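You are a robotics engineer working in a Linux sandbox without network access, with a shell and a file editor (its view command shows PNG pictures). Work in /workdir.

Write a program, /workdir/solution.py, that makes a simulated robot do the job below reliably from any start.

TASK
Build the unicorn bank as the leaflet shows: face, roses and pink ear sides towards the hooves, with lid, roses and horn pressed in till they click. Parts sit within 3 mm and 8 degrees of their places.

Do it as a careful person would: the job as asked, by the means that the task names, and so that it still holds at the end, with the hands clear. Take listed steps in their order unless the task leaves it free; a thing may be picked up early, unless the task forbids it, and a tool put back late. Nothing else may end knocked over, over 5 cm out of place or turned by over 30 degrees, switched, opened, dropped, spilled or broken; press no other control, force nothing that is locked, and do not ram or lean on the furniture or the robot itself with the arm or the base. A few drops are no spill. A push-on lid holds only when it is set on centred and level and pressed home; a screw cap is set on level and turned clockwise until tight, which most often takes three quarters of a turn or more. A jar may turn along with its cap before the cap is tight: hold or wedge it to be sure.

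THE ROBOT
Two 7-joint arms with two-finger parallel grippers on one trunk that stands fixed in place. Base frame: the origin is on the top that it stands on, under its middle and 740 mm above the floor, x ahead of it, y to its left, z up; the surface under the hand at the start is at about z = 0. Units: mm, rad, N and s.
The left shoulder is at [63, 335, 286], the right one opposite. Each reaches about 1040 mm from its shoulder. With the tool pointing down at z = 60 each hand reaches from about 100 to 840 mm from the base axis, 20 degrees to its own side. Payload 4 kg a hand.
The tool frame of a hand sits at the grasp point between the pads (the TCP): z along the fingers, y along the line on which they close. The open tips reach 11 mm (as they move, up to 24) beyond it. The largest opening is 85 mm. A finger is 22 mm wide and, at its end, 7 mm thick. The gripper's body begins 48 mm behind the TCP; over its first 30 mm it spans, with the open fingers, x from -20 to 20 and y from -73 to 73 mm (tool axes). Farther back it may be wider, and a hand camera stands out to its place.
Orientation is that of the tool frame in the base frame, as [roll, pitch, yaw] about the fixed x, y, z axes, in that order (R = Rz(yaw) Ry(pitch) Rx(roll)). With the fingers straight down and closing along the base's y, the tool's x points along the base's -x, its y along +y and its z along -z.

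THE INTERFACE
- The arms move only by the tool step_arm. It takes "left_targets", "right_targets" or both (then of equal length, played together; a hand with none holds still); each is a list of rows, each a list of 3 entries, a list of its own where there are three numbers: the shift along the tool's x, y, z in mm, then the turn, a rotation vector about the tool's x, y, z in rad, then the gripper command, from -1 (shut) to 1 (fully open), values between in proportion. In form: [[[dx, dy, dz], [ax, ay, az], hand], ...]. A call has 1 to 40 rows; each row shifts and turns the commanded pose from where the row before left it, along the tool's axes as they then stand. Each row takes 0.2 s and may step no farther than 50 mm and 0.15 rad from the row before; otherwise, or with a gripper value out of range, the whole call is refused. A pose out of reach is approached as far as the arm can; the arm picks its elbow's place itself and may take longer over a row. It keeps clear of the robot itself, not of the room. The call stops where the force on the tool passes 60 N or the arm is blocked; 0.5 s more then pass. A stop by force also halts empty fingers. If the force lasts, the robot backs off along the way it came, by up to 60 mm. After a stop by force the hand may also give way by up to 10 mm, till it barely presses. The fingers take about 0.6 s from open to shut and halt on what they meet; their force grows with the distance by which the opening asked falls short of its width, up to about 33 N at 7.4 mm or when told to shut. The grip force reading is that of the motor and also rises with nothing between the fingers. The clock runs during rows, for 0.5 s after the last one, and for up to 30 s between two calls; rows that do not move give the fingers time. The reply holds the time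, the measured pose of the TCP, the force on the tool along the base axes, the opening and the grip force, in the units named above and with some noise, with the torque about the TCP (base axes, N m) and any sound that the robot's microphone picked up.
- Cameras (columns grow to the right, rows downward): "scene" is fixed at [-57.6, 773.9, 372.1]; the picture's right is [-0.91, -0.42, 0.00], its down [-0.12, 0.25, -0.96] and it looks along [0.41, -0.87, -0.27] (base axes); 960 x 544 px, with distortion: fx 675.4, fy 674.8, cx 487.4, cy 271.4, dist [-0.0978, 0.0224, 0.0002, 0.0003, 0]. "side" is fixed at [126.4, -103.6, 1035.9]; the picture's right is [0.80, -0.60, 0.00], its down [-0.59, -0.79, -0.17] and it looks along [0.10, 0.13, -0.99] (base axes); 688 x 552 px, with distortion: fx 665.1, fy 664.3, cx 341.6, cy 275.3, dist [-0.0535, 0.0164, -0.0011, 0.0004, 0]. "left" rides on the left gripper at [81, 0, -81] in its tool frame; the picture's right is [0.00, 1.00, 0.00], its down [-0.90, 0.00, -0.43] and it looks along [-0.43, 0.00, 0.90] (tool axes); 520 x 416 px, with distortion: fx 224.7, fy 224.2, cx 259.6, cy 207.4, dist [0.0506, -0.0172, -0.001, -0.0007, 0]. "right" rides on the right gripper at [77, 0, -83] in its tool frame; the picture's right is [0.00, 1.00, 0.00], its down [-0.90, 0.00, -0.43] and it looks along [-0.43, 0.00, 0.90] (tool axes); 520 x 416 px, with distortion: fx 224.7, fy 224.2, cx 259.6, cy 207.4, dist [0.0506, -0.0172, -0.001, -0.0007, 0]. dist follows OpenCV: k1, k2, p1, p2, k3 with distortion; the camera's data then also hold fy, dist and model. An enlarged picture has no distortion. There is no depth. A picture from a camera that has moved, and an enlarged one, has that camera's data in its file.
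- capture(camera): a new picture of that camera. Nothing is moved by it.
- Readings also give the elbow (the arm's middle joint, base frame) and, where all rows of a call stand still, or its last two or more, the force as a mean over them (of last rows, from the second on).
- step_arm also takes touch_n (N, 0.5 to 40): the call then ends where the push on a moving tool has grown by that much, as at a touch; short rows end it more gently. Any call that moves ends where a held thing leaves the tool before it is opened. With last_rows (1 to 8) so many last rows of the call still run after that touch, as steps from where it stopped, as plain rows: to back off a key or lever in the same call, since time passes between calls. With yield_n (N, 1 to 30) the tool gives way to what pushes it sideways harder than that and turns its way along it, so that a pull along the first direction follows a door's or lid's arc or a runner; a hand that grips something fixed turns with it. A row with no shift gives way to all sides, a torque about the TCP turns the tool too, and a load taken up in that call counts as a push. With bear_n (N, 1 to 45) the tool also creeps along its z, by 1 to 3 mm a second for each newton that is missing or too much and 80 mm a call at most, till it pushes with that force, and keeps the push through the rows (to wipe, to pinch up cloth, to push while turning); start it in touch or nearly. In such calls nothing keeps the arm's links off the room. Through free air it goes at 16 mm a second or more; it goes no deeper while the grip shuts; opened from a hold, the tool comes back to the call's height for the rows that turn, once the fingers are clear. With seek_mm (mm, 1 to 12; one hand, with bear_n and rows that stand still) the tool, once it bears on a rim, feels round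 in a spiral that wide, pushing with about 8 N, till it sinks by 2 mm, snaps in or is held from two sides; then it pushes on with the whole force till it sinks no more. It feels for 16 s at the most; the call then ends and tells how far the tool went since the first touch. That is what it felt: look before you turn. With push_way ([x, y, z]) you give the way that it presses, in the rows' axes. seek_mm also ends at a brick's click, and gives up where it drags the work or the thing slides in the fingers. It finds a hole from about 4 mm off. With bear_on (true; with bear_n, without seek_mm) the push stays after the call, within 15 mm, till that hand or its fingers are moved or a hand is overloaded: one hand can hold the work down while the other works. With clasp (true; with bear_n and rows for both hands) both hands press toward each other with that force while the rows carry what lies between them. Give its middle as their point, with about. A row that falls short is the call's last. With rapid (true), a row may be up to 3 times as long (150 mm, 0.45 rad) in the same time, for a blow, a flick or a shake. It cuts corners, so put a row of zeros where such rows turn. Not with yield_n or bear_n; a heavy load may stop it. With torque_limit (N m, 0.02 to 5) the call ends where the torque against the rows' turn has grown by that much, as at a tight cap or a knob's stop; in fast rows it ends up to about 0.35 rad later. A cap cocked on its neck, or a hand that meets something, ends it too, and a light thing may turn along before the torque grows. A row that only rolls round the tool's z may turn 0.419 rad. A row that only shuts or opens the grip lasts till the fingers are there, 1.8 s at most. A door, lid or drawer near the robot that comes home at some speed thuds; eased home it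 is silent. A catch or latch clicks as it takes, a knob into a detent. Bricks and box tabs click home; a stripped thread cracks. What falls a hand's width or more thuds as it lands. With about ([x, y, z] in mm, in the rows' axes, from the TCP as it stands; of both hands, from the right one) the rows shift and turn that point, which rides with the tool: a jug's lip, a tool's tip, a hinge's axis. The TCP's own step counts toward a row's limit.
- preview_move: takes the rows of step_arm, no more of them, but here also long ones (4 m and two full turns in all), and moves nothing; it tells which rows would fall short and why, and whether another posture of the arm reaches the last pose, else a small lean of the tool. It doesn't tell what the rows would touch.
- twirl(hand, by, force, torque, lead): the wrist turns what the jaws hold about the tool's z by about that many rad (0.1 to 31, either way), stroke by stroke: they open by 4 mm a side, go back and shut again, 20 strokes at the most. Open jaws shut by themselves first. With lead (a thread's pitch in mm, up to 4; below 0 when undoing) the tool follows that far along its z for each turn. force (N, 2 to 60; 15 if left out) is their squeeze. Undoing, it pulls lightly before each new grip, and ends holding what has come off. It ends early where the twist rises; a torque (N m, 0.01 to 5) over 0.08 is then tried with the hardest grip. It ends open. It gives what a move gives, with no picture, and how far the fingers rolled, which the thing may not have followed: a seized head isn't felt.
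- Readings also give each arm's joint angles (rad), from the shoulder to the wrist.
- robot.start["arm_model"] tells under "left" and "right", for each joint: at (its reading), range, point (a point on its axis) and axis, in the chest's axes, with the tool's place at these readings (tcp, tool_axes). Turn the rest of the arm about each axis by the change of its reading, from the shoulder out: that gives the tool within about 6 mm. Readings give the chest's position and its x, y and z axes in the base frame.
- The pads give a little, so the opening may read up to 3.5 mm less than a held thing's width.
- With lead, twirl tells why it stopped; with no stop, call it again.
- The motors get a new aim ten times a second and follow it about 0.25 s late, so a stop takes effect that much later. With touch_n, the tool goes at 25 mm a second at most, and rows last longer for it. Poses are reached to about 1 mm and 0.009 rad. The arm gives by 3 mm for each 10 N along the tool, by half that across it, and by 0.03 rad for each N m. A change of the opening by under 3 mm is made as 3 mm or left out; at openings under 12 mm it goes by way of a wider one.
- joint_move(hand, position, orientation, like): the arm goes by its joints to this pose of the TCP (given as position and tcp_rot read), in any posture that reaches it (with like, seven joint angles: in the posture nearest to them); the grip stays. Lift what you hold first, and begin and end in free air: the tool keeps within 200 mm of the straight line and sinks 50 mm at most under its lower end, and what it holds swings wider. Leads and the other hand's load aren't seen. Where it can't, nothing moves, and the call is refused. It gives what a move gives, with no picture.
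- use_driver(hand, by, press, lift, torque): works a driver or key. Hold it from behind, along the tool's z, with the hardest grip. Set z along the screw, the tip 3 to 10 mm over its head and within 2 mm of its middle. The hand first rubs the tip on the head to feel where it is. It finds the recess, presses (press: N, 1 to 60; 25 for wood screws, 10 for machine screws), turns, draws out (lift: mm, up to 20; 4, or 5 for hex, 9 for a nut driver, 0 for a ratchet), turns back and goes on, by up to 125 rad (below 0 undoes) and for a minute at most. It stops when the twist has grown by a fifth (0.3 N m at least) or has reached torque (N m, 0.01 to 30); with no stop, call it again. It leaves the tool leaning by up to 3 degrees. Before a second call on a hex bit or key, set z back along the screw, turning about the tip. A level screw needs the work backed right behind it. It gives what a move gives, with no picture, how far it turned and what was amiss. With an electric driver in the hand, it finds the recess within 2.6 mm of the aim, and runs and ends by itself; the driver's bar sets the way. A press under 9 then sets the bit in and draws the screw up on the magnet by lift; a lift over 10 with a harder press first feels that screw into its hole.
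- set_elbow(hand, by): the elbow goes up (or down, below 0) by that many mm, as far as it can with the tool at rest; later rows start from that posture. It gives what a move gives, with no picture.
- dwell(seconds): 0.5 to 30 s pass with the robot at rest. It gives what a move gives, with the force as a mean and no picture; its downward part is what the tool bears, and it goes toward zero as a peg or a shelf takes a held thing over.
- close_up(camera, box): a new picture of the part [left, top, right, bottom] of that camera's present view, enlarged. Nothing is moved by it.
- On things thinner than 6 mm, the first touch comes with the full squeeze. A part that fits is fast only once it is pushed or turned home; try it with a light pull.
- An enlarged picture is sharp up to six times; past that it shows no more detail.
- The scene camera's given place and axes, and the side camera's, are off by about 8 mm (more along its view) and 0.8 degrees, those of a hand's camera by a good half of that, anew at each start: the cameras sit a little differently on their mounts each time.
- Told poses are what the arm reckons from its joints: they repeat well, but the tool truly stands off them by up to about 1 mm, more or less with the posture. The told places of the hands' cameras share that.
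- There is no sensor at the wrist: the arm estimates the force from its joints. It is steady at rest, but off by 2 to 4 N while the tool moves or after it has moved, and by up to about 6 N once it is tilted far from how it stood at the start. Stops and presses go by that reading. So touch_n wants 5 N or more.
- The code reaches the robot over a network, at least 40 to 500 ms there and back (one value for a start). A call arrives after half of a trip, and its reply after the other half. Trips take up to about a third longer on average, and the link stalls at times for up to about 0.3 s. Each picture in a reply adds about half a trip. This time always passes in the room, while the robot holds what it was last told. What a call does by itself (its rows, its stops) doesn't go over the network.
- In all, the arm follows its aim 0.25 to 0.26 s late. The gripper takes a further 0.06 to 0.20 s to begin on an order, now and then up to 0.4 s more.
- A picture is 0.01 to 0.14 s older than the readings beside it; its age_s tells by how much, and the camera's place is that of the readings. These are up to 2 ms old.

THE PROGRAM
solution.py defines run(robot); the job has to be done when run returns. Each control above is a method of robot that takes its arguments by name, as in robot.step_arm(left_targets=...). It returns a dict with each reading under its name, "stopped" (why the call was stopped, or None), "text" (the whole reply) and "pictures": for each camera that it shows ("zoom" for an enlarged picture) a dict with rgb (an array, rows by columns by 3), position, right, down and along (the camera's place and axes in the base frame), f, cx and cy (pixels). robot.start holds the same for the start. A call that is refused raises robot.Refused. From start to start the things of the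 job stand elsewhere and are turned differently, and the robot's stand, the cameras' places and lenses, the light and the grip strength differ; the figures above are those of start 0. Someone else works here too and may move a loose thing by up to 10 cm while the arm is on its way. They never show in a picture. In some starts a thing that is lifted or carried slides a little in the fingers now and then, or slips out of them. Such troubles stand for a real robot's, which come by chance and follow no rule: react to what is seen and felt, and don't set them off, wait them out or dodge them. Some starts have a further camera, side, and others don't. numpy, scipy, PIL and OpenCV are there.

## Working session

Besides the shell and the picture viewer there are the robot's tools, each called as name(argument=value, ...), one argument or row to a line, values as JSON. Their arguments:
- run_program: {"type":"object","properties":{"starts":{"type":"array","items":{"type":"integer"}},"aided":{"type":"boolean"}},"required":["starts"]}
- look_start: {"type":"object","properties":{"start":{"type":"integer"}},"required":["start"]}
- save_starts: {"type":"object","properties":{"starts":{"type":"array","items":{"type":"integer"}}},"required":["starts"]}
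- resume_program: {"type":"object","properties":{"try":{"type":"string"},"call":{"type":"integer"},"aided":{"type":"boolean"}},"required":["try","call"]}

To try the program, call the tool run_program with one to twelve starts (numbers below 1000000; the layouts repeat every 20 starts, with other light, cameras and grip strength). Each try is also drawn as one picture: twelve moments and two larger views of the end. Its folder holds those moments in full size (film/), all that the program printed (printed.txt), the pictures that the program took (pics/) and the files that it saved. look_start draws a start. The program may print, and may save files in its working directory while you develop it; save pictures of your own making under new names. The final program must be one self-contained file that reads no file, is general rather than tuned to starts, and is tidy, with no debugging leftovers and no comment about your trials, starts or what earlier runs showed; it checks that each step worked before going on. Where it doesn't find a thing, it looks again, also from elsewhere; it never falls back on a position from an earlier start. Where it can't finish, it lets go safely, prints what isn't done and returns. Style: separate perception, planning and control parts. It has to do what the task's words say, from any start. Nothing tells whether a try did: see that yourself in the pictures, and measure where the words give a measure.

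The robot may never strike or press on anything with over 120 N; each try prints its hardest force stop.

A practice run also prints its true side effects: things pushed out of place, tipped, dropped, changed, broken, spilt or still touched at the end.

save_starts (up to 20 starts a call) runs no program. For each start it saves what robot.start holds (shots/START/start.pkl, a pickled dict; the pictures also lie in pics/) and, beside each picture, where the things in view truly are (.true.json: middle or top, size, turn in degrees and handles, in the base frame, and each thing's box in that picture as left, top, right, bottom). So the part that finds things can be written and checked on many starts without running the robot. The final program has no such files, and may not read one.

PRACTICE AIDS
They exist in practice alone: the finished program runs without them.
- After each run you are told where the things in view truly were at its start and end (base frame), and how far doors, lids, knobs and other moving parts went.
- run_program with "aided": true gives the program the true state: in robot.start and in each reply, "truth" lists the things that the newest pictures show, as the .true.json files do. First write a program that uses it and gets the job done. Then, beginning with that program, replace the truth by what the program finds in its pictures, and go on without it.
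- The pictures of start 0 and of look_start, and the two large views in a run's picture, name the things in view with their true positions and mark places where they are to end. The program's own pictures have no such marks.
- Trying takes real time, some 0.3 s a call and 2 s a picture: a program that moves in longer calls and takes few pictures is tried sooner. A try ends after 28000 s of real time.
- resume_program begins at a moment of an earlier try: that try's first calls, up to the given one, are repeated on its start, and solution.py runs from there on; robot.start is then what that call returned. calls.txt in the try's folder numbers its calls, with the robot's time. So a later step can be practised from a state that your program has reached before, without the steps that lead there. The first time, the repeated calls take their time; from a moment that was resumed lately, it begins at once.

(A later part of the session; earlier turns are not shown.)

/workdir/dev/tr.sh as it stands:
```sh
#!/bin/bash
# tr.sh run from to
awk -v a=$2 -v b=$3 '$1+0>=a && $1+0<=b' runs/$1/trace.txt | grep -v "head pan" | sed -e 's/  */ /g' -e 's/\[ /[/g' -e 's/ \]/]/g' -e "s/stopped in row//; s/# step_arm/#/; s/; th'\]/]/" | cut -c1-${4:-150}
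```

```bash
cd /workdir && sed -n 408,420p runs/048_start119/calls.txt | cut -c1-400; cat src/g_control.py
```

```text
408 814.7 s step_arm
409 815.9 s step_arm
410 818.5 s step_arm
411 819.3 s step_arm
412 820.4 s step_arm
413 821.4 s step_arm
414 823.0 s step_arm
415 824.3 s step_arm
416 825.5 s step_arm
417 834.7 s joint_move
418 834.8 s close_up
419 849.8 s joint_move
420 849.8 s close_up
# ======================================================================================
# Control
# ======================================================================================

SHORTFALL = 4.3                         # by so much, at least, an opening is too small for a part


class Rig:
    """The robot: its newest readings and its two hands."""

    def __init__(self, robot):
        self.robot = robot
        self.readings = dict(robot.start)
        self.hands = [Hand(self, side) for side in ("left", "right")]
        self.clicks = 0                 # how many snaps the microphone has picked up
        self.strength = 16.0            # the hardest grip so far (N)

    def call(self, control, **arguments):
        try:
            reply = getattr(self.robot, control)(**arguments)
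        except self.robot.Refused as refusal:
            raise Refusal(f"{control} was refused: {refusal}") from refusal
        self.readings.update(reply)
        self.strength = max(self.strength, *(hand.reading("finger_force") for hand in self.hands))
        self.clicks += any(sound in str(reply.get("heard")) for sound in ("snap", "click"))
        return reply


class Hand:
    """One arm with its gripper and its camera."""

    def __init__(self, rig, side):
        self.rig, self.side = rig, side
        start = rig.readings
        chest = frame(np.transpose(start["chest axes"]), start["chest position"])
        self.arm = Arm(start["arm_model"][side], chest)
        self.camera = Camera(start["pictures"][side], self.pose)
        self.aim = self.pose            # the commanded pose, from which rows count
        self.asked = self.opening       # the commanded opening
        self.hover = None               # the height from which the hand has come down
        self.trail = []                 # the postures from which it has travelled
        self.held = None                # the name of the part in the fingers
        self.grip = None                # that part's pose in the tool's frame
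        self.span = None                # the openings with which it is handled

    def reading(self, name):
        return np.array(self.rig.readings[f"{self.side}_{name}"], float)

    @property
    def pose(self):
        return frame(Rotation.from_euler("xyz", self.reading("tcp_rot")).as_matrix(),
                     self.reading("position"))

    @property
    def opening(self):
        return float(self.reading("grip_width"))

    @property
    def force(self):
        return self.reading("wrist_force")

    @property
    def posture(self):
        return self.reading("joint angles")

    @property
    def other(self):
        return next(hand for hand in self.rig.hands if hand is not self)

    def play(self, steps, **options):
        """Run rows of (shift, turn) at the commanded opening."""
        command = float(np.clip(2 * self.asked / MAX_OPENING - 1, -1, 1))
        rows = [[list(map(float, shift)), list(map(float, spin)), command] for shift, spin in steps]
        return self.rig.call("step_arm", **{f"{self.side}_targets": rows}, **options)

    def move(self, goal, pace=30.0, **options):
        """Go straight to a pose by so many mm a row; tells whether nothing stopped the hand."""
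        way = difference(self.aim, goal)
        count = int(min(40, max(norm(way[:3]) / pace, norm(way[3:]) / 0.1) + 1))
        spin = self.aim[:3, :3].T @ way[3:] / count
        steps = [((self.aim[:3, :3] @ turn(spin * row)).T @ way[:3] / count, spin)
                 for row in range(count)]
        reply = self.play(steps, **options)
        self.aim = self.pose if reply["stopped"] else goal
        if "out of reach" in reply["text"]:
            self.swing_to(self.posture, self.pose)
            raise OutOfReach(f"the {self.side} arm came to the end of its reach")
        return not reply["stopped"]

    def shift(self, way, pace=30.0, **options):
        return self.move(shifted(self.aim, way), pace, **options)

    def rest(self, rows=3, **options):
        return self.play([((0, 0, 0), (0, 0, 0))] * rows, **options)

    def set_opening(self, opening):
        if opening != self.asked:
            self.asked = opening
            self.rest(1)

    def squeeze(self, first):
        """Shut on a part with about 15 N, trying an opening first."""
        shortfall = max(SHORTFALL, 0.6 + 100 / self.rig.strength)
        for opening in np.arange(first + SHORTFALL - shortfall, 0, -SHORTFALL):
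            self.set_opening(opening)
            if self.grips():
                break
        width = self.opening
        if abs(width - shortfall - self.asked) > 0.7:
            self.set_opening(width + 3)
            self.set_opening(max(0, width - shortfall))

    def grips(self):
        return self.opening > self.asked + 1

    def swing_to(self, posture, pose=None):
        """Move by the joints; a move that is refused is tried in halves."""
        pose = self.arm.place(posture)[0] if pose is None else pose
        try:
            reply = self.rig.call(
                "joint_move", hand=self.side, position=pose[:3, 3].tolist(), like=posture.tolist(),
                orientation=Rotation.from_matrix(pose[:3, :3]).as_euler("xyz").tolist())
        except Refusal:
            if stride(self.posture, posture) < 0.3:
                raise
            self.swing_to((self.posture + posture) / 2)
            return self.swing_to(posture, pose)
        self.aim = self.pose if reply["stopped"] else pose
        if reply["stopped"]:
            raise Trouble(f"the {self.side} arm stopped on its way: {reply['stopped']}")

    def follow(self, route, goal):
        """Go through a chain of postures, the last of which is at the goal."""
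        for posture in route[:-1]:
            self.swing_to(posture)
        self.swing_to(route[-1], goal)

    def picture(self, box, of=None):
        """An enlarged picture; what the hand holds blocks it, unless it is a picture of that."""
        reply = self.rig.call("close_up", camera=self.side, box=box)
        blockers = [(hand.pose @ pose, boxes) for hand in self.rig.hands
                    for pose, boxes in hand.blockers(of)]
        return View(reply["pictures"]["zoom"], self.camera, self.pose, blockers)

    def load(self):
        """The solids of the held part, in the tool's frame."""
        return [] if self.held is None else placed(self.grip, SHAPES[kind_of(self.held)])

    def blockers(self, of=None):
        return [(np.eye(4), finger_boxes(self.opening))] + \
            [boxes_of(solid) for solid in self.load() if of != self.held]

    def look_at(self, point, radius, of=None):
        """A picture of a ball round that point."""
        ring = circle(radius, count=8) @ (self.pose @ self.camera.mount)[:3, :3].T + point
        return self.picture(self.camera.box(self.pose, ring), of)

    def obstacles(self, room, without=()):
        return room.solids((self.held, *without)) + arm_solids(self.other.arm, self.other.posture)

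    def router(self, room):
        load = [] if self.held is None else surface_points(self.load())
        return Router(self.arm, self.obstacles(room), self.opening, load)

    def travel(self, room, tools, costs=0.0, lift=0.0, opening=None, among=()):
        """Go to the height above the best of some tool poses, and return that pose.

        The fingers may come down among the named things.
        """
        router, self.hover = self.router(room), None
        for _ in range(3):
            start = self.posture
            for tool, route in routes_to(router, start, tools, costs, opening or self.opening,
                                         lift, self.obstacles(room, among)):
                try:
                    self.trail += [start, *route[:-1]]
                    self.follow(route, raised(tool, lift))
                    self.hover = self.aim[2, 3]
                    return tool
                except Refusal:
                    if stride(start, self.posture) > 0.05:
                        break
            else:
                break
        raise OutOfReach(f"no clear way for the {self.side} hand")

    def retrace(self, room):
        """Go back to the last posture of its trail that is still in reach."""
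        router = self.router(room)
        while self.trail:
            posture = self.trail.pop()
            if stride(self.posture, posture) > 0.1 and router.passable(self.posture, posture):
                return self.follow(router.in_legs([self.posture, posture]), None)
        raise OutOfReach(f"the {self.side} hand has no way out")

    def line_up(self, goal, height, within=0.5):
        """Come down to a height above a pose, and take out what the joints leave off."""
        goal, offset = raised(goal, height), np.zeros(6)
        for _ in range(2):
            if not (self.move(raised(nudged(goal, offset), 8), 10, touch_n=12)
                    and self.shift(-8 * Z, 2.7, touch_n=8)):
                raise Trouble(f"the {self.side} hand met something on its way down")
            error = difference(self.pose, goal)
            if norm(error[:2]) < within and norm(error[3:]) < within / 50:
                break
            offset += error * 0.9

    def leave(self):
        """Go straight back up to where the hand came down from, slowly at first."""
        for most, pace in ((12, 3), (100, 15), (100, 15)):
            if self.hover is not None and self.hover - self.aim[2, 3] > 3:
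                self.shift(min(most, self.hover - self.aim[2, 3]) * Z, pace)
        self.hover = None
```

```bash
cd /workdir && cat dev/pv.py; cat dev/t49.py; python3 dev/pv.py 3 420 048_start109:533,552,570,575,590,636
```

```text
"""pv.py cols width run:call,call ..."""
from lib import *
cols,w=int(sys.argv[1]),int(sys.argv[2]);ims=[]
for a in sys.argv[3:]:
    r,ks=a.split(':');run='/workdir/runs/'+r
    LOG=pickle.load(open(run+'/log.pkl','rb'));F=dict(zip([l[0] for l in LOG],sorted(glob.glob(run+'/pics/*_zoom.png'),key=lambda f:int(os.path.basename(f).split('_')[0]))[-len(LOG):]))
    for k in ks.split(','):
        im=cv2.imread(F[int(k)]);cv2.putText(im,f'{r[-8:]}:{k}',(4,24),0,.8,(0,255,0),2);ims.append(im)
mont(ims,cols=cols,size=(w,int(w*.8)))
from lib import *
import time,functools
@functools.lru_cache(None)
def meta(run):
    run='/workdir/runs/'+run;LOG=pickle.load(open(run+'/log.pkl','rb'));files=sorted(glob.glob(run+'/pics/*_zoom.png'),key=lambda f:int(os.path.basename(f).split('_')[0]))[-len(LOG):]
    st=pickle.load(open(run+'/start.pkl','rb'));C={h:Camera(st['pictures'][h],tool_of(st,h)) for h in('left','right')}
    return {l[0]:(l,f) for l,f in zip(LOG,files)},C,dict(pickle.load(open(run+'/truth.pkl','rb'))[0]),pickle.load(open(run+'/states.pkl','rb'))
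def view(run,n):
    M,C,_,_=meta(run);l,f=M[n];d=json.load(open(f[:-4]+'.json'));d=d.get('camera',d);d['rgb']=cv2.imread(f)[...,::-1]
    c=copy.copy(C[l[1]]);c.mount=l[2];c.calibrated=l[6];v=View(d,c,l[4],[]);v.blockers=l[3];v.opening=l[5];v.file=f;v.side=l[1];return v
def state(run,n):
    st=[x for _,x in meta(run)[3] if x['n']<n];return st[-1] if st else None
def dataset(runs):
    out=[]
    for run in runs:
        M,C,T,S=meta(run)
        for n in M:
            st=state(run,n)
            if st is None or 'lid' not in st['built'] or any(h[4] for h in st['hands']): continue
            v=view(run,n);ears=[t for t in T.get(n,[]) if 'foam ear' in t['name'] and t['centre'][2]<33]
            near=[t for t in ears if v.holds(v.project(np.array(t['centre'],float)),0)]
            ears=[t for t in ears if v.holds(v.project(np.array(t['centre'],float)),22*v.scale(np.array(t['centre']))) and v.sees(np.array([t['centre']],float))[0]]
            out.append((run,n,v.focal,ears,near,v.scale(v.at_height(v.size/2,10))))
    return out
def masked(v,st,margin=2):
    room=Room();room.poses=st['poses'];room.built=st['built']
    keep=[k for k in EAR_SLOTS if k in room.poses and not(k in room.built or abs(room.poses[k][2,3]-21)<2.5 and is_upright(room.poses[k]))]
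    return v.past(map(boxes_of,room.things(['board','rack',*keep])),margin)
RUNS=[f'{r}_start{s}' for r in('034','035') for s in(41,42,43,44)]+[f'036_start{s}' for s in(41,42,43,44,46,50,51,53)]
if __name__=='__main__':
    D=dataset(RUNS);P={};pickle.dump(D,open('ears.pkl','wb'))
    for run,n,f,ears,near,sc in D:
        for t in ears:
            P.setdefault((run,tuple(np.round(np.array(t['centre'])/6).astype(int))),[]).append((n,f,t['centre'],t['tilt']))
    for k,l in P.items(): print(k[0],l[0][2],l[0][3],'survey',sum(x[1]<500 for x in l),'zoom',sum(x[1]>=500 for x in l))
    print(len(D),sorted(set(round(d[2],-2) for d in D)))Traceback (most recent call last):
  File "/workdir/dev/pv.py", line 8, in <module>
    im=cv2.imread(F[int(k)]);cv2.putText(im,f'{r[-8:]}:{k}',(4,24),0,.8,(0,255,0),2);ims.append(im)
                  ~^^^^^^^^
KeyError: 533
```

```bash
cd /workdir && cat src/b_vision.py; grep -n "def lid_model" -A60 src/c_finders.py
```

```text
# ======================================================================================
# Perception: pictures, and fitting a part's outline to their edges
# ======================================================================================

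class Camera:
    """A hand camera: where it rides on the tool, its lens and its colour cast."""

    def __init__(self, picture, tool):
        u, _, vt = np.linalg.svd(np.column_stack([picture[k] for k in ("right", "down", "along")]))
        self.mount = inverse(tool) @ frame(u @ vt, picture["position"])
        self.calibrated = False
        self.lens = picture
        self.size = np.array(picture["rgb"].shape[1::-1])
        colours = picture["rgb"].reshape(-1, 3).astype(np.float32) + 1
        grey = colours[(colours.min(1) > 50) & (colours.min(1) > 0.72 * colours.max(1))]
        cast = np.median(grey / grey.mean(1, keepdims=True), axis=0) if len(grey) else 1
        self.gain = np.float32(1 / cast)

    def box(self, tool, points):
        """The part of the camera's view that holds these points."""
        local = apply(inverse(tool @ self.mount), points)
        flat = local[:, :2] / np.maximum(local[:, 2:], 1)
        r2 = np.minimum((flat ** 2).sum(1, keepdims=True), 2.0)
        k1, k2 = self.lens["dist"][:2]
        pixels = flat * (1 + k1 * r2 + k2 * r2 ** 2) * self.lens["f"]
        pixels += [self.lens["cx"], self.lens["cy"]]
        middle = (pixels.min(0) + pixels.max(0)) / 2
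        half = np.clip(max(np.ptp(pixels, axis=0) / self.size), 1 / 6, 1) * self.size / 2
        middle = np.clip(middle, half, self.size - half)
        return [int(round(v)) for v in np.r_[middle - half, middle + half]]


def hidden(eye, points, pose, boxes):
    """Which points lie behind one of some boxes, given in the frame of that pose."""
    eye = apply(inverse(pose), eye)
    way = (apply(inverse(pose), points) - eye)[..., None, :]
    way = np.where(np.abs(way) < 1e-9, 1e-9, way)
    boxes = np.array(boxes)
    a, b = (boxes[:, 0] - eye) / way, (boxes[:, 1] - eye) / way
    enter, leave = np.minimum(a, b).max(-1), np.maximum(a, b).min(-1)
    return ((enter < leave) & (enter < 1) & (leave > 0)).any(-1)


class View:
    """An enlarged, undistorted picture, taken at a tool pose, and the boxes that may block it."""

    def __init__(self, picture, camera, tool, blockers):
        self.rgb = cv2.GaussianBlur(picture["rgb"].astype(np.float32) * camera.gain, (0, 0), 0.6)
        self.grey = self.rgb.mean(2)
        self.focal = float(picture["f"])
        self.centre = np.array([picture["cx"], picture["cy"]], float)
        self.size = np.array(self.grey.shape[::-1])
        self.camera, self.tool = camera, tool
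        self.blockers = self.in_sight(blockers, 0.5)

    def in_sight(self, blockers, margin):
        kept = [(pose, [box + [[-margin], [margin]] for box in boxes if self.may_show(pose, box)])
                for pose, boxes in blockers]
        return [(pose, boxes) for pose, boxes in kept if boxes]

    def past(self, blockers, margin):
        """The same view, with more things that block it."""
        view = copy.copy(self)
        view.blockers = self.blockers + self.in_sight(blockers, margin)
        return view

    @property
    def pose(self):
        return self.tool @ self.camera.mount

    @property
    def eye(self):
        return self.pose[:3, 3]

    def project(self, points):
        local = apply(inverse(self.pose), points)
        return local[..., :2] / np.maximum(local[..., 2:], 1) * self.focal + self.centre

    def scale(self, point):
        """Pixels per mm at that point."""
        return self.focal / max(apply(inverse(self.pose), point)[2], 1)

    def rays(self, pixels):
        flat = (np.asarray(pixels, float) - self.centre) / self.focal
        return np.concatenate([flat, np.ones_like(flat[..., :1])], -1) @ self.pose[:3, :3].T

    def on_plane(self, pixels, point, normal=Z):
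        rays = self.rays(pixels)
        reach = np.dot(point - self.eye, normal) / np.minimum(rays @ normal, -0.05)
        return self.eye + rays * reach[..., None]

    def at_height(self, pixels, height):
        return self.on_plane(pixels, Z * height)

    def holds(self, pixels, border=2):
        return np.all((pixels > border) & (pixels < self.size - 1 - border), axis=-1)

    def sample(self, pixels, image=None):
        pixels = np.ascontiguousarray(pixels, np.float32)
        return cv2.remap(self.rgb if image is None else image, pixels, None, cv2.INTER_LINEAR,
                         borderMode=cv2.BORDER_REPLICATE)

    def may_show(self, pose, box):
        pixels = self.project(apply(pose, grid(*np.transpose(box))))
        return np.all((pixels.max(0) > 0) & (pixels.min(0) < self.size))

    def sees(self, points):
        """Which points lie in the picture and are not hidden."""
        seen = self.holds(self.project(points))
        for pose, boxes in self.blockers:
            seen[seen] = ~hidden(self.eye, points[seen], pose, boxes)
        return seen


def tint(rgb, colour):
    """How clearly each pixel has that colour: above 1 it counts as that colour."""
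    red, green, blue = np.moveaxis(rgb, -1, 0)
    total = red + green + blue + 25
    if colour == "blue":
        return np.minimum((blue - red) / 0.20, (green - red + 0.06 * total) / 0.08) / total
    if colour == "pink":
        return np.minimum((0.5 * (red + blue) - green) / 0.085, (red - blue) / 0.02) / total
    if colour == "wood":
        warm = (red - blue) / total
        return np.minimum(warm / 0.07, (0.075 - (0.5 * (red + blue) - green) / total) / 0.04)
    return np.minimum((red - blue) / 0.37, (green - blue) / 0.2) / (red + blue + 16)  # also gold


Contour = namedtuple("Contour", "points normals kind")
Contour.__doc__ = """Points of a part's outline in its own frame, their outward normals in a
picture, and what lies inside: 'dark', 'light', 'any' or a colour."""


def contour(view, pose, loop, kind, spacing=1.0, inward=False):
    """Spread points along a closed loop of the part."""
    corners = view.project(apply(pose, loop))
    sides, flat = np.roll(loop, -1, 0) - loop, np.roll(corners, -1, 0) - corners
    counts = np.maximum(1, (norm(sides) / spacing).astype(int))
    side = np.repeat(np.arange(len(loop)), counts)
    share = (np.arange(len(side)) - np.repeat(np.cumsum(counts) - counts, counts) + 0.5)
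    points = loop[side] + sides[side] * (share / counts[side])[:, None]
    winding = np.sign(np.sum(corners[:, 0] * flat[:, 1] - corners[:, 1] * flat[:, 0]))
    normals = unit(flat[:, ::-1] * [1, -1])[side] * winding * (-1 if inward else 1)
    return Contour(points, normals, kind)


def only(outline, keep):
    return Contour(outline.points[keep], outline.normals[keep], outline.kind)


def silhouette(view, pose, solid, kind, spacing=1.0):
    """The outline of a convex solid that is given by points."""
    pixels = view.project(apply(pose, solid)).astype(np.float32)
    return contour(view, pose, solid[cv2.convexHull(pixels, returnPoints=False)[:, 0]],
                   kind, spacing)


def covered(view, pose, points, solid, margin=0.0):
    """Which points of the part fall within the picture of a convex solid of it."""
    hull = cv2.convexHull(view.project(apply(pose, solid)).astype(np.float32))[:, 0]
    sides = np.roll(hull, -1, 0) - hull
    outward = unit(sides[:, ::-1] * [1, -1])
    beyond = view.project(apply(pose, points)) @ outward.T - np.sum(hull * outward, 1)
    return beyond.max(1) < margin * view.scale(pose[:3, 3])


def squeezed(pose, way, share):
    """The pose of a soft part that is pressed to a share of its width along some way."""
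    return frame((np.eye(3) + (share - 1) * np.outer(way, way)) @ pose[:3, :3], pose[:3, 3])


def find_edges(view, pixels, outline, reach):
    """The offset (px) of the best edge along each normal, and whether there is one."""
    offsets = np.arange(-reach - 3, reach + 3.01, 0.5)
    colours = view.sample(pixels[:, None] + offsets[:, None] * outline.normals[:, None])
    slope = (colours[:, 2:] - colours[:, :-2])[:, 3:-3]
    inside, outside = colours[:, :-8], colours[:, 8:]
    level = np.maximum(inside.mean(2), outside.mean(2)) + 20
    if outline.kind in ("dark", "light"):
        strength = slope.mean(2) * (1 if outline.kind == "dark" else -1)
    else:
        strength = norm(slope) / np.sqrt(3)
    weight = 1 - 0.4 * np.minimum(np.abs(offsets[4:-4]) / reach, 1) ** 2
    if outline.kind == "wood":
        weight = weight * (tint(inside, "wood") > 0.8)
    elif outline.kind not in ("dark", "light", "any"):
        within, without = tint(inside, outline.kind), tint(outside, outline.kind)
        weight = weight * ((within > 0.8) & (without < np.maximum(1.0, 0.6 * within)))
    middle = strength[:, 1:-1]
    peak = (middle >= strength[:, :-2]) & (middle >= strength[:, 2:])
    rating = middle * peak * np.broadcast_to(weight, strength.shape)[:, 1:-1]
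    best, row = rating.argmax(1) + 1, np.arange(len(pixels))
    before, at, after = (strength[row, best + k] for k in (-1, 0, 1))
    fraction = 0.5 * (before - after) / np.minimum(before - 2 * at + after, -1e-6)
    found = rating[row, best - 1] > 0.018 * level[row, best]
    return offsets[4:-4][best] + 0.5 * np.clip(fraction, -1, 1), found


Fit = namedtuple("Fit", "pose support")
Fit.__doc__ = "A part's pose, and the share of its visible outline that lies on edges."

FREE = np.array([20, 20, 20, 0.3, 0.3, 0.3])            # how far a fit may stray
STANDING = np.array([20, 20, 0.02, 1e-4, 1e-4, 0.3])
SLIDING = np.array([3, 3, 0.02, 1e-4, 1e-4, 0.01])
LEVEL = np.array([20, 20, 20, 1e-3, 1e-3, 0.3])
UNTURNED = np.array([20, 20, 0.02, 1e-4, 1e-4, 0.003])
IN_SLOT = np.array([20, 0.01, 20, 0.003, 0.3, 0.003])


def match_outline(model, pose, views, reach, way):
    """For every visible outline point: its distance to an edge (px), and how that changes as
    the part shifts, turns, and spreads along some way."""
    misses, slopes, scales, count, total = [], [], [], 0, 0
    for view in views:
        scale = view.scale(pose[:3, 3])
        for outline in model(view, pose):
            total += len(outline.points)
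            outline = only(outline, view.sees(apply(pose, outline.points)))
            if not len(outline.points):
                continue
            points = apply(pose, outline.points)
            pixels = view.project(points)
            offset, found = find_edges(view, pixels, outline, max(1.5, round(reach * scale)))
            count += len(points)
            axes = view.pose[:3, :3]
            flat = (pixels - view.centre) / view.focal
            normal = np.c_[outline.normals, -np.sum(outline.normals * flat, 1)] @ axes.T
            normal *= view.focal / np.maximum((points - view.eye) @ axes[:, 2], 1)[:, None]
            arms = points - pose[:3, 3]
            spreading = (arms @ way) * (normal @ way)
            slopes.append(np.c_[normal, np.cross(arms, normal), spreading][found])
            misses.append(offset[found])
            scales.append(np.full(found.sum(), scale))
    if not count:
        return np.zeros(0), np.zeros((0, 7)), np.zeros(0), 0
    return (np.concatenate(misses), np.vstack(slopes), np.concatenate(scales),
            max(count, total / 2, 30))


def fit_outline(model, guess, views, reaches=(2, 1, 0.6, 0.6), freedom=FREE, axes=None,
                squeeze=None):
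    """Move a part's model until its outline lies on the pictures' edges.

    Edges are sought within each reach in turn.  The freedom counts at the origin and along the
    axes of a pose; along its y, a soft part is thought to be pressed to the share given as squeeze.
    """
    axes = frame(place=guess[:3, 3]) if axes is None else axes
    pose, share, way = guess, squeeze or 1.0, axes[:3, 1]
    basis = block_diag(axes[:3, :3], axes[:3, :3], 1)
    basis[3:6, :3] = np.cross(axes[:3, 3] - guess[:3, 3], axes[:3, :3].T).T
    stiffness = basis @ np.diag(np.r_[freedom, 0.02 if squeeze else 1e-6] ** -2.0) @ basis.T
    for reach in reaches:
        misses, slopes, scales, count = match_outline(model, squeezed(pose, way, share), views,
                                                      reach, way)
        if len(misses) < 12:
            return Fit(pose, 0.0)
        strayed, change = np.r_[difference(guess, pose), share - (squeeze or 1)], np.zeros(7)
        for tolerance in (0.6, 0.35, 0.2, 0.2):
            spread = np.maximum(0.4, tolerance * reach * scales)
            weights = 1 / (spread ** 2 + (misses - slopes @ change) ** 2) ** 2 * spread ** 2
            change = np.linalg.solve((slopes.T * weights) @ slopes + stiffness,
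                                     slopes.T @ (weights * misses) - stiffness @ strayed)
        pose, share = nudged(pose, change[:6]), share * (1 + change[6])
    close = np.abs(misses - slopes @ change) < np.maximum(0.8, 0.2 * scales)
    return Fit(pose, close.sum() / count)


def best_fit(fits):
    return max(fits, key=lambda fit: fit.support, default=Fit(np.eye(4), 0.0))


165:def lid_model(filled=()):
166-    """The outline of the lid when the named parts already stand in it."""
167-    loops = [circle(HOLE_RADIUS, SEATS[name], 24) for name in (*ROSE_HOLES, *HORN_HOLE)]
168-    loops += [rectangle(SEATS[name], *SLOT_SIZE) for name in EAR_SLOTS]
169-    loops.append(rectangle(COIN_SLOT, *COIN_SLOT_SIZE))
170-    boxes = [MANE_BOX] + [part_box(name) for name in filled]
171-
172-    def outline(view, pose):
173-        parts = [contour(view, pose, loop, "dark") for loop in loops]
174-        parts.append(contour(view, pose, circle(LID_RADIUS, count=96), "light", 3))
175-        return [only(part, ~hidden(view.eye, apply(pose, part.points), pose, boxes))
176-                for part in parts]
177-    return outline
178-
179-
180-def find_lid(view, plane):
181-    """Look for the pattern of the lid's holes, on about the x-y plane of the given pose."""
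182-    white = view.rgb.min(2)
183-    scale = view.scale(view.on_plane(view.size / 2, plane[:3, 3], plane[:3, 2]))
184-    face = cv2.morphologyEx(view.grey, cv2.MORPH_CLOSE, disc_kernel(9 * scale))
185-    plain = cv2.morphologyEx(white, cv2.MORPH_CLOSE, disc_kernel(9 * scale)) > 0.75 * face
186-    count, _, stats, centres = cv2.connectedComponentsWithStats(
187-        ((view.grey < 0.68 * face) & plain).astype(np.uint8))
188-    areas = stats[1:, cv2.CC_STAT_AREA] / scale ** 2
189-    pixels = centres[1:][(areas > 7) & (areas < 90)][:150]
190-    if len(pixels) < 5:
191-        return best_fit([])
192-    spots = apply(inverse(plane), view.on_plane(pixels, plane[:3, 3], plane[:3, 2])) @ [1, 1j, 0]
193-    seats = np.array(list(SEATS.values()))
194-    pattern, guesses = seats @ [1, 1j, 0], []
195-    for i, j in itertools.combinations(range(len(pattern)), 2):
196-        ratio = (spots[None] - spots[:, None]) / (pattern[j] - pattern[i])
197-        a, b = np.nonzero(np.abs(np.abs(ratio) - 1) < 0.14)
198-        expected = spots[a, None] + ratio[a, b, None] * (pattern - pattern[i])
199-        gaps = np.abs(expected[..., None] - spots)
200-        costs = np.minimum(gaps.min(2), 3.5).sum(1)
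201-        guesses += [(costs[k], ratio[a[k], b[k]], expected[k], gaps[k])
202-                    for k in costs.argsort()[:2]]
203-    fits, tried = [], []
204-    for _, ratio, expected, gaps in sorted(guesses, key=lambda guess: guess[0]):
205-        matched = gaps.min(1) < 3.5
206-        if matched.sum() < 5 or any(np.abs(expected - old).max() < 8 for old in tried):
207-            continue
208-        tried.append(expected)
209-        origin = expected[0] - ratio * pattern[0]
210-        guess = plane @ level_frame((origin.real, origin.imag, 0), np.angle(ratio))
211-        seen = pixels[gaps.argmin(1)[matched]]
212-        change = least_squares(lambda x: np.r_[
213-            (view.project(apply(nudged(guess, x), seats[matched])) - seen).ravel(), x[3:5] * 4],
214-            np.zeros(6), x_scale=FREE).x
215-        fits.append(fit_outline(lid_model(), nudged(guess, change), [view], (2, 1.5, 1, 0.6)))
216-        if len(fits) == 4 or fits[-1].support > 0.7:
217-            break
218-    return best_fit(fits)
219-
220-
221-def calibrate(camera, sightings, height):
222-    """Correct a camera's mount so that (view, lid's pose in it) pairs agree.
223-
224-    The lid's height may be known.  Returns its pose, or None where the pairs do not agree.
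225-    """
```

```bash
cd /workdir && python3 dev/pv.py 3 420 048_start109:532,551,569,574,590,636 && echo ok
```

```text
ok
```

View /workdir/dev/v.png

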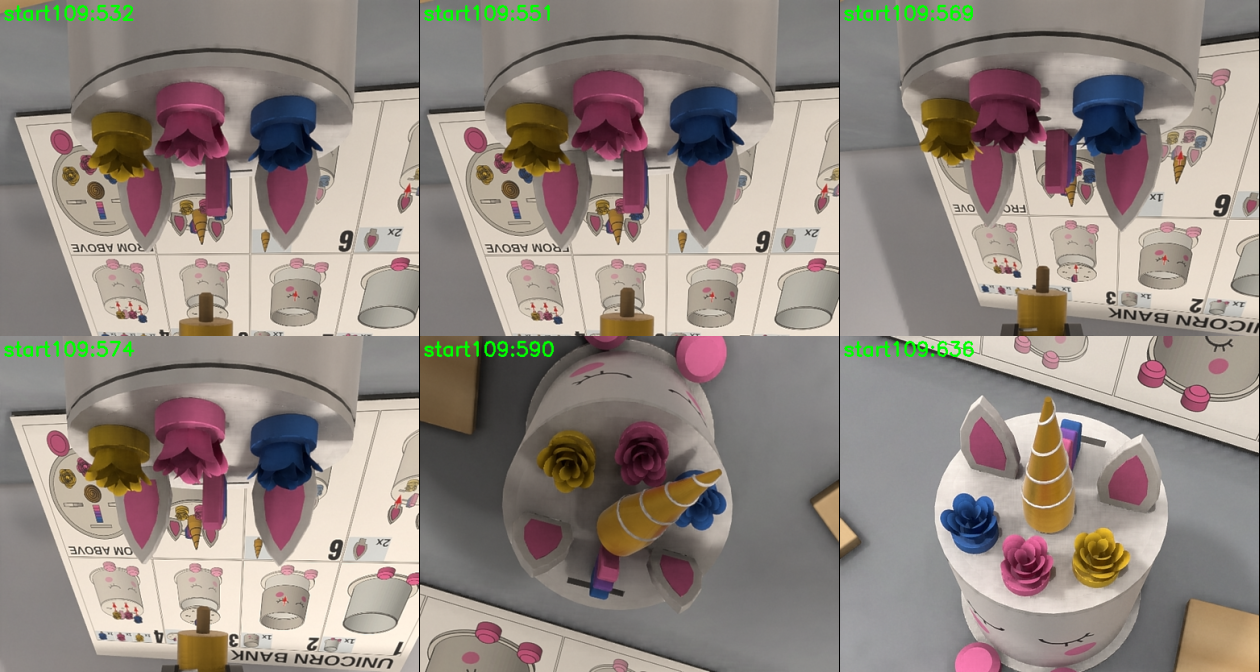

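```bash
cd /workdir && dev/tr.sh 048_start104 405 480 160; echo ------; dev/tr.sh 048_start102 70 125 160
```

```text
 409 leave right open 3.3 31.0 tips 33.3 [-1.3 -1. 1.]
 411 # [' 3 (right hand): the held thing left the tool; the commanded pose is now the measured one']
 411 !! left ear: it has left the fingers
 411 survey ['left ear'] [1977s]
 433 read 6 board [328 239 0]; cup [298 7 0] -81; horn [237 -351 14]; leaflet [507 -23 0]; rack [290 -214 0] -94; right ear [330 -216 21]
 439 fit left ear [331.4 -165.2 15.4] yaw 82.3 tilt 9.4 0.74 [0.1 1.4 5.]
 439 read 8 board [328 239 0]; cup [298 7 0] -81; horn [237 -351 14]; leaflet [507 -23 0]; left ear [331 -165 15]; rack [291 -214 0] -94; right ear [331 -216 21
 439 advance right left ear [2095s]
 441 fit left ear [331.4 -163.6 22.9] yaw -92.8 tilt 7.9 0.87 [2.5 -2.5 -2.5]
 443 fit left ear [331.3 -163.6 23.] yaw -92.6 tilt 8.0 0.57 [2.6 -2.5 -2.7]
 443 building_grasps (10, 3.1, 18) 0.1s
 443 pick right left ear [2133s]
 445 grasp [2.34 0. 10.28] point [0.26 0. -0.97] cam [0.97 -0. 0.26] tilt 17
 446 !! left ear: the left ear has moved
 446 advance right left ear [2145s]
 448 fit left ear [331.6 -163.7 22.8] yaw -92.8 tilt 8.1 0.86 [2.3 -2.5 -2.4]
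 450 fit left ear [331.5 -163.6 23.] yaw -92.7 tilt 8.1 0.55 [2.4 -2.5 -2.6]
 450 building_grasps (10, 3.1, 18) 0.1s
 450 pick right left ear [2177s]
 451 grasp [2.34 -0. 10.28] point [0.26 -0. -0.97] cam [0.97 0. 0.26] tilt 17
 452 !! left ear: the left ear has moved
 452 advance right left ear [2186s]
 454 fit left ear [331.4 -164.1 22.9] yaw -92.7 tilt 8.0 0.87 [2.5 -2. -2.5]
 456 fit left ear [331.6 -164.1 22.6] yaw -93.0 tilt 7.9 0.56 [2.3 -1.9 -2.2]
 456 building_grasps (10, 3.1, 18) 0.1s
 456 pick right left ear [2215s]
 457 grasp [2.34 0. 10.28] point [0.26 0. -0.97] cam [0.97 0. 0.26] tilt 17
 458 !! left ear: the left ear has moved
 458 advance right left ear [2221s]
 460 fit left ear [331.1 -163.8 22.6] yaw -92.5 tilt 7.9 0.87 [2.8 -2.3 -2.2]
 462 fit left ear [335.2 -165.4 17.5] yaw -96.3 tilt 7.2 0.59 [-1.5 -0.4 2.9]
 462 building_grasps (10, 3.1, 18) 0.2s
 462 pick right left ear [2241s]
 463 grasp [0.78 -0. 16.07] point [0.26 -0. -0.97] cam [-0.97 -0. -0.26] tilt 15
 464 confirm [0. 0. 0.]
 469 leave right open 3.3 31.0 tips 33.0 [0.3 -1.8 1.]
 471 set_in right left ear [2270s]
 476 fit lid [299.3 10.2 93.1] yaw -80.5 tilt 0.1 0.92 [-1.3 -2.2 0.3]
 479 # [' 16 (right hand): TOUCH; t']
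 480 sounded -1.3
 480 insert slant 15 true-est part [10.2 32.2 52.4] bank [2. -1.6 0.3]
------
 71 check left ['sleeve'] [299s]
 74 fit cup [283.8 99. -0.] yaw -90.8 tilt 0.0 0.74 [-0.8 0.9 0.]
 74 seated sleeve (array([0.31, -0.02, -0.61]), array([-0.01, -0. , -0.11]))
 74 advance left lid [307s]
 76 fit lid [117.9 211.7 12.9] yaw 111.3 tilt 0.1 0.99 [0.1 0.3 0.5]
 76 building_grasps (1, 5.1, 24) 0.0s
 76 pick left lid [313s]
 79 grasp [0. 17.9 11.9] point [0. -0.71 -0.71] cam [0. -0.71 0.71] tilt 45
 80 confirm [-0.33 0.12 -0.01]
 85 leave left open 5.1 14.3 tips 23.8 [-1.2 0.8 0.2]
 87 set_in left lid [364s]
 88 held lid [0.15 -0.35 0.04] [1.1 -0. 0.3] op 5.1 sh 0.65 0.97
 88 !! lid: no clear way for the left hand
 88 lay_down left [368s]
 88 !! lid: no clear way for the left hand
 88 lay_down left [381s]
 88 !! lid: no clear way for the left hand
 88 lay_down left [391s]
 89 refused joint_move was refused: it found no way there; nothing moved
 92 # joint_move ['stopped (left hand): the held thing left the tool; the commanded pose is now the measured one']
 92 !! lid: the left arm stopped on its way: stopped (left hand): the held thing left the tool; the commanded pose is now the measured one
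 92 advance left lid [532s]
 92 !! lid: the lid has not been seen
 92 survey ['lid'] [532s]
 103 read 6 blue [361 -190 11]; board [285 328 0]; cup [283 99 0] -91; horn [328 34 14]; leaflet [414 77 0]; left ear [314 -42 21]; lid [281 479 13] 16; pink [1
 103 advance left lid [580s]
 105 fit lid [281.2 479.4 12.8] yaw 16.4 tilt 0.1 0.98 [-0.2 -0.4 0.6]
 105 building_grasps (7, 2.8, 24) 0.0s
 105 pick left lid [592s]
 107 grasp [0. 19.28 7.2] point [0. -0.26 -0.97] cam [0. -0.97 0.26] tilt 15
 108 confirm [-0.07 -0. -0.02]
 113 leave left open 5.1 15.3 tips 19.2 [-1.9 1. 0.8]
 115 set_in left lid [626s]
 116 held lid [-0.38 0.09 -0.17] [-0.3 0. 0.] op 5.1 sh 0.64 0.91
 116 refused joint_move was refused: it found no way there; nothing moved
 122 fit cup [283.4 99.5 0.] yaw -90.8 tilt 0.0 0.82 [-0.4 0.4 -0.]
 123 held lid [-0.73 0.04 1.43] [0.3 -3. 0.2] op 5.1 sh 0.64 0.96
```

```bash
cd /workdir && cat src/e_routes.py; grep -n "def peeks" -B2 -A32 src/f_grasps.py
```

```text
# ======================================================================================
# Planning: where a hand can work, and how it gets there
# ======================================================================================

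def hand_costs(tools, opening, solids, lift):
    """The cost of tight places for a hand that comes straight down on each tool pose."""
    costs = np.zeros(len(tools))
    for spheres, heights, weight in ((HAND_BODY, (0, lift / 2, lift), 4.0),
                                     (finger_points(opening), (0, 5, 12, 24, 45), 2.0)):
        fit = np.isfinite(costs)
        if not fit.any():
            break
        least = np.min([gaps(carried(raised(tools[fit], height), spheres), solids, 10).min(1)
                        for height in heights], axis=0)
        costs[fit] += np.where(least > 0, weight / (np.abs(least) + 0.7), np.inf)
    return costs


def posture_costs(arm, tools, solids, lift):
    """For each tool pose: the postures at that height above it, and what working so costs."""
    costs, ends = np.repeat(0.8 * arm.SWIVELS ** 2, 4), []
    for height in (0, lift):
        poses = raised(tools, height)
        postures, elbows, slack = arm.postures(poses)
        wrists = poses[:, None, :3, 3] - arm.lengths[2] * poses[:, None, :3, 2]
        clear = gaps(limb_spheres(arm, elbows[:, ::4], wrists), solids).min(-1).repeat(4, 1)
        slack = np.minimum(slack, np.minimum(postures[..., 3] - 0.3, np.abs(postures[..., 5])))
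        costs = costs + np.where((slack > 0.06) & (clear > 0),
                                 0.1 / (np.abs(slack) + 1e-3) + 6 / (np.abs(clear) + 10), np.inf)
        ends.append(postures)
    return ends[1], np.where(np.abs(ends[1] - ends[0]).max(-1) < 0.9, costs, np.inf)


def site_costs(arm, tools, opening, solids, lift):
    """What it costs this arm to work at each tool pose; infinite where it can't."""
    costs = posture_costs(arm, tools, solids, lift)[1].min(1)
    fit = np.isfinite(costs)
    if fit.any():
        costs[fit] += hand_costs(tools[fit], opening, solids + column_of(arm), lift)
    return costs


def stride(a, b):
    """How far apart two postures are; a roll of the wrist counts for little."""
    return norm((a - b) * [1, 1.5, 0.7, 1.5, 0.7, 1, 0.3])


class Router:
    """Finds a chain of postures between which an arm can move by its joints."""

    def __init__(self, arm, solids, opening, load):
        self.arm, self.solids = arm, solids
        tips = grid((0,), (-opening / 2 - 5, opening / 2 + 5), (-30, -10, 10))
        self.spheres = np.vstack([HAND_BODY + [0, 0, 0, 8], as_spheres(tips, 30),
                                  as_spheres(np.reshape(load, (-1, 3)), 15)])

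    def clearance(self, postures):
        tools, elbows, wrists = self.arm.place(postures)
        hand = carried(tools, self.spheres)
        upper_arm = line_of(self.arm.shoulder, elbows, np.linspace(0, 1, 7), 55)
        own = norm(hand[:, None, :, :3] - upper_arm[:, :, None, :3]) - hand[:, None, :, 3] - 55
        return np.min([gaps(hand, self.solids + column_of(self.arm)).min(1), own.min((1, 2)),
                       gaps(limb_spheres(self.arm, elbows, wrists), self.solids).min(1)], axis=0)

    def passable(self, a, b):
        """Whether the straight move is clear, or at least no tighter than its ends."""
        postures = np.linspace(a, b, int(np.abs(a - b).max() / 0.05) + 3)
        clear = self.clearance(postures)
        fading = np.minimum(np.linspace(2, 0, len(postures)), 1)
        return np.all(clear > np.minimum(min(clear[0], 0) * fading,
                                         min(clear[-1], 0) * fading[::-1]) - 2)

    def aside_costs(self, start, tools):
        """What it costs to go straight from a posture to each of some tool poses close by."""
        postures, costs = posture_costs(self.arm, tools, self.solids, 0)
        strides = stride(postures, start)
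        costs = np.where(strides < 1.0, 0.5 * costs + strides, np.inf)
        clear = self.clearance(postures[np.arange(len(tools)), costs.argmin(1)])
        return np.where(clear > min(self.clearance(start[None])[0], 0) - 1, costs.min(1), np.inf)

    def detours(self, start, goal):
        """Postures to go by: above and behind the direct way, and in front of the shoulder."""
        direct = np.linspace(start, goal, 4)
        tools = self.arm.place(direct)[0]
        front = self.arm.shoulder * [1, 0.7, 0] + [230, 0, 320]
        stops = [(posture, shifted(tool, shift)) for posture, tool in zip(direct, tools)
                 for shift in ((0, 0, 70), (0, 0, 170), (80, 0, 110), (-70, 0, 10), (-80, 0, 110),
                               (-120, 0, -10), (-150, 0, 60))]
        stops += [(posture, frame(turn(Z * yaw) @ DOWN, front)) for posture in (start, goal)
                  for yaw in np.arange(4) * np.pi / 2]
        postures, _, slack = self.arm.postures(np.array([tool for _, tool in stops]))
        strides = stride(postures, np.array([near for near, _ in stops])[:, None])
        best = np.where(slack > 0.1, strides, np.inf).argmin(1)
        postures = postures[np.arange(len(stops)), best]
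        return postures[(self.arm.slack(postures) > 0.1) & (self.clearance(postures) > 0)]

    def route(self, start, goal):
        """The postures after the start, or None."""
        if self.passable(start, goal):
            return self.in_legs([start, goal])
        nodes = [start, goal, *self.detours(start, goal)]
        queue, reached = [(0.0, 0.0, [0])], set()
        while queue:
            _, length, path = heapq.heappop(queue)
            if path[-1] in reached or len(path) > 1 and not self.passable(nodes[path[-2]],
                                                                          nodes[path[-1]]):
                continue
            if path[-1] == 1:
                return self.in_legs([nodes[index] for index in path])
            reached.add(path[-1])
            for index, node in enumerate(nodes):
                so_far = length + stride(nodes[path[-1]], node) + 0.3
                heapq.heappush(queue, (so_far + stride(node, goal), so_far, path + [index]))
        return None

    def in_legs(self, postures):
        """Halve the moves on which the tool would swing wide or sink."""
        legs = []
        for a, b in zip(postures, postures[1:]):
            places = self.arm.place(np.linspace(a, b, 9))[0][:, :3, 3]
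            swings = norm(places - np.linspace(places[0], places[-1], 9)).max() > 110
            sinks = places[:, 2].min() < places[[0, -1], 2].min() - 25
            legs += self.in_legs([a, (a + b) / 2, b]) if swings or sinks else [b]
        return legs


def routes_to(router, start, tools, costs, opening, lift, near):
    """The best of some tool poses, each with a route to the height above it.

    From there the arm can come straight down on the pose with its fingers at that opening.
    """
    arm, solids = router.arm, router.solids
    postures, working = posture_costs(arm, tools, solids, lift)
    working = working + 0.35 * stride(postures, start)
    costs = costs + working.min(1)
    fit = np.isfinite(costs)
    if fit.any():
        costs[fit] += hand_costs(tools[fit], opening, near + column_of(arm), lift)
    for index in costs.argsort()[:6]:
        for choice in working[index].argsort()[:2]:
            if np.isfinite(costs[index] + working[index, choice]):
                goal = arm.exact(postures[index, choice], raised(tools[index], lift))
                route = router.route(start, goal)
                if route:
                    yield tools[index], route
33-
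34-
35:def peeks(camera, hover, points, blockers):
36-    """Poses beside and above a hovering tool, with costs for what they hide of some points."""
37-    shifts = grid(range(-120, 121, 40), range(-120, 121, 40), (0, 50, 100))
38-    tools, costs = np.array([shifted(hover, shift) for shift in shifts]), norm(shifts) / 100
39-    for index, tool in enumerate(tools):
40-        eye = (tool @ camera.mount)[:3, 3]
41-        local = apply(inverse(tool @ camera.mount), points)
42-        seen = np.all(np.abs(local[:, :2]) < local[:, 2:] * [0.95, 0.75], axis=1)
43-        for pose, boxes in blockers:
44-            seen &= ~hidden(eye, points, tool @ pose, boxes)
45-        steepness = angle_between(eye - points.mean(0), Z)
46-        costs[index] += 8 * (1 - seen.mean()) + 6 * max(0, steepness - 50 * DEG)
47-    return tools, costs
48-
49-
50-Span = namedtuple("Span", "wide tight loose")
51-Span.__doc__ = "The openings asked for going round a part, for holding it and for letting it go."
52-SPANS = {"sleeve": Span(30, 0, 22), "lid": Span(24, 3, 22), "rose": Span(30, 17.4, 26),
53-         "ear": Span(18, 0, 14), "horn": Span(30, 16.4, 24)}
54-EDGEWISE = Span(32, 18.5, 26.5)         # for an ear that is taken by its edges
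55-
56-Grasps = namedtuple("Grasps", "poses costs span")
57-Grasps.__doc__ = "Tool poses in a part's frame, what each costs, and the openings for them."
58-
59-# For each kind of part: the height above its seat at which it enters the bank, and the depths
60-# at which it may be let go, the best first.
61-ENTRIES = {"sleeve": (86.0, (67,)), "lid": (CUP_HEIGHT + LID_DEPTH - LID_SEAT, (6,)),
62-           "rose": (PEG_LENGTH, (7, 5.5, 4)), "ear": (EAR_TAB[1], (10, 7, 4)),
63-           "horn": (PEG_LENGTH, (7, 5.5, 4))}
64-HOVER = 55.0                            # hands come straight down from so high
65-
66-
67-def gathered(choices, span):
```

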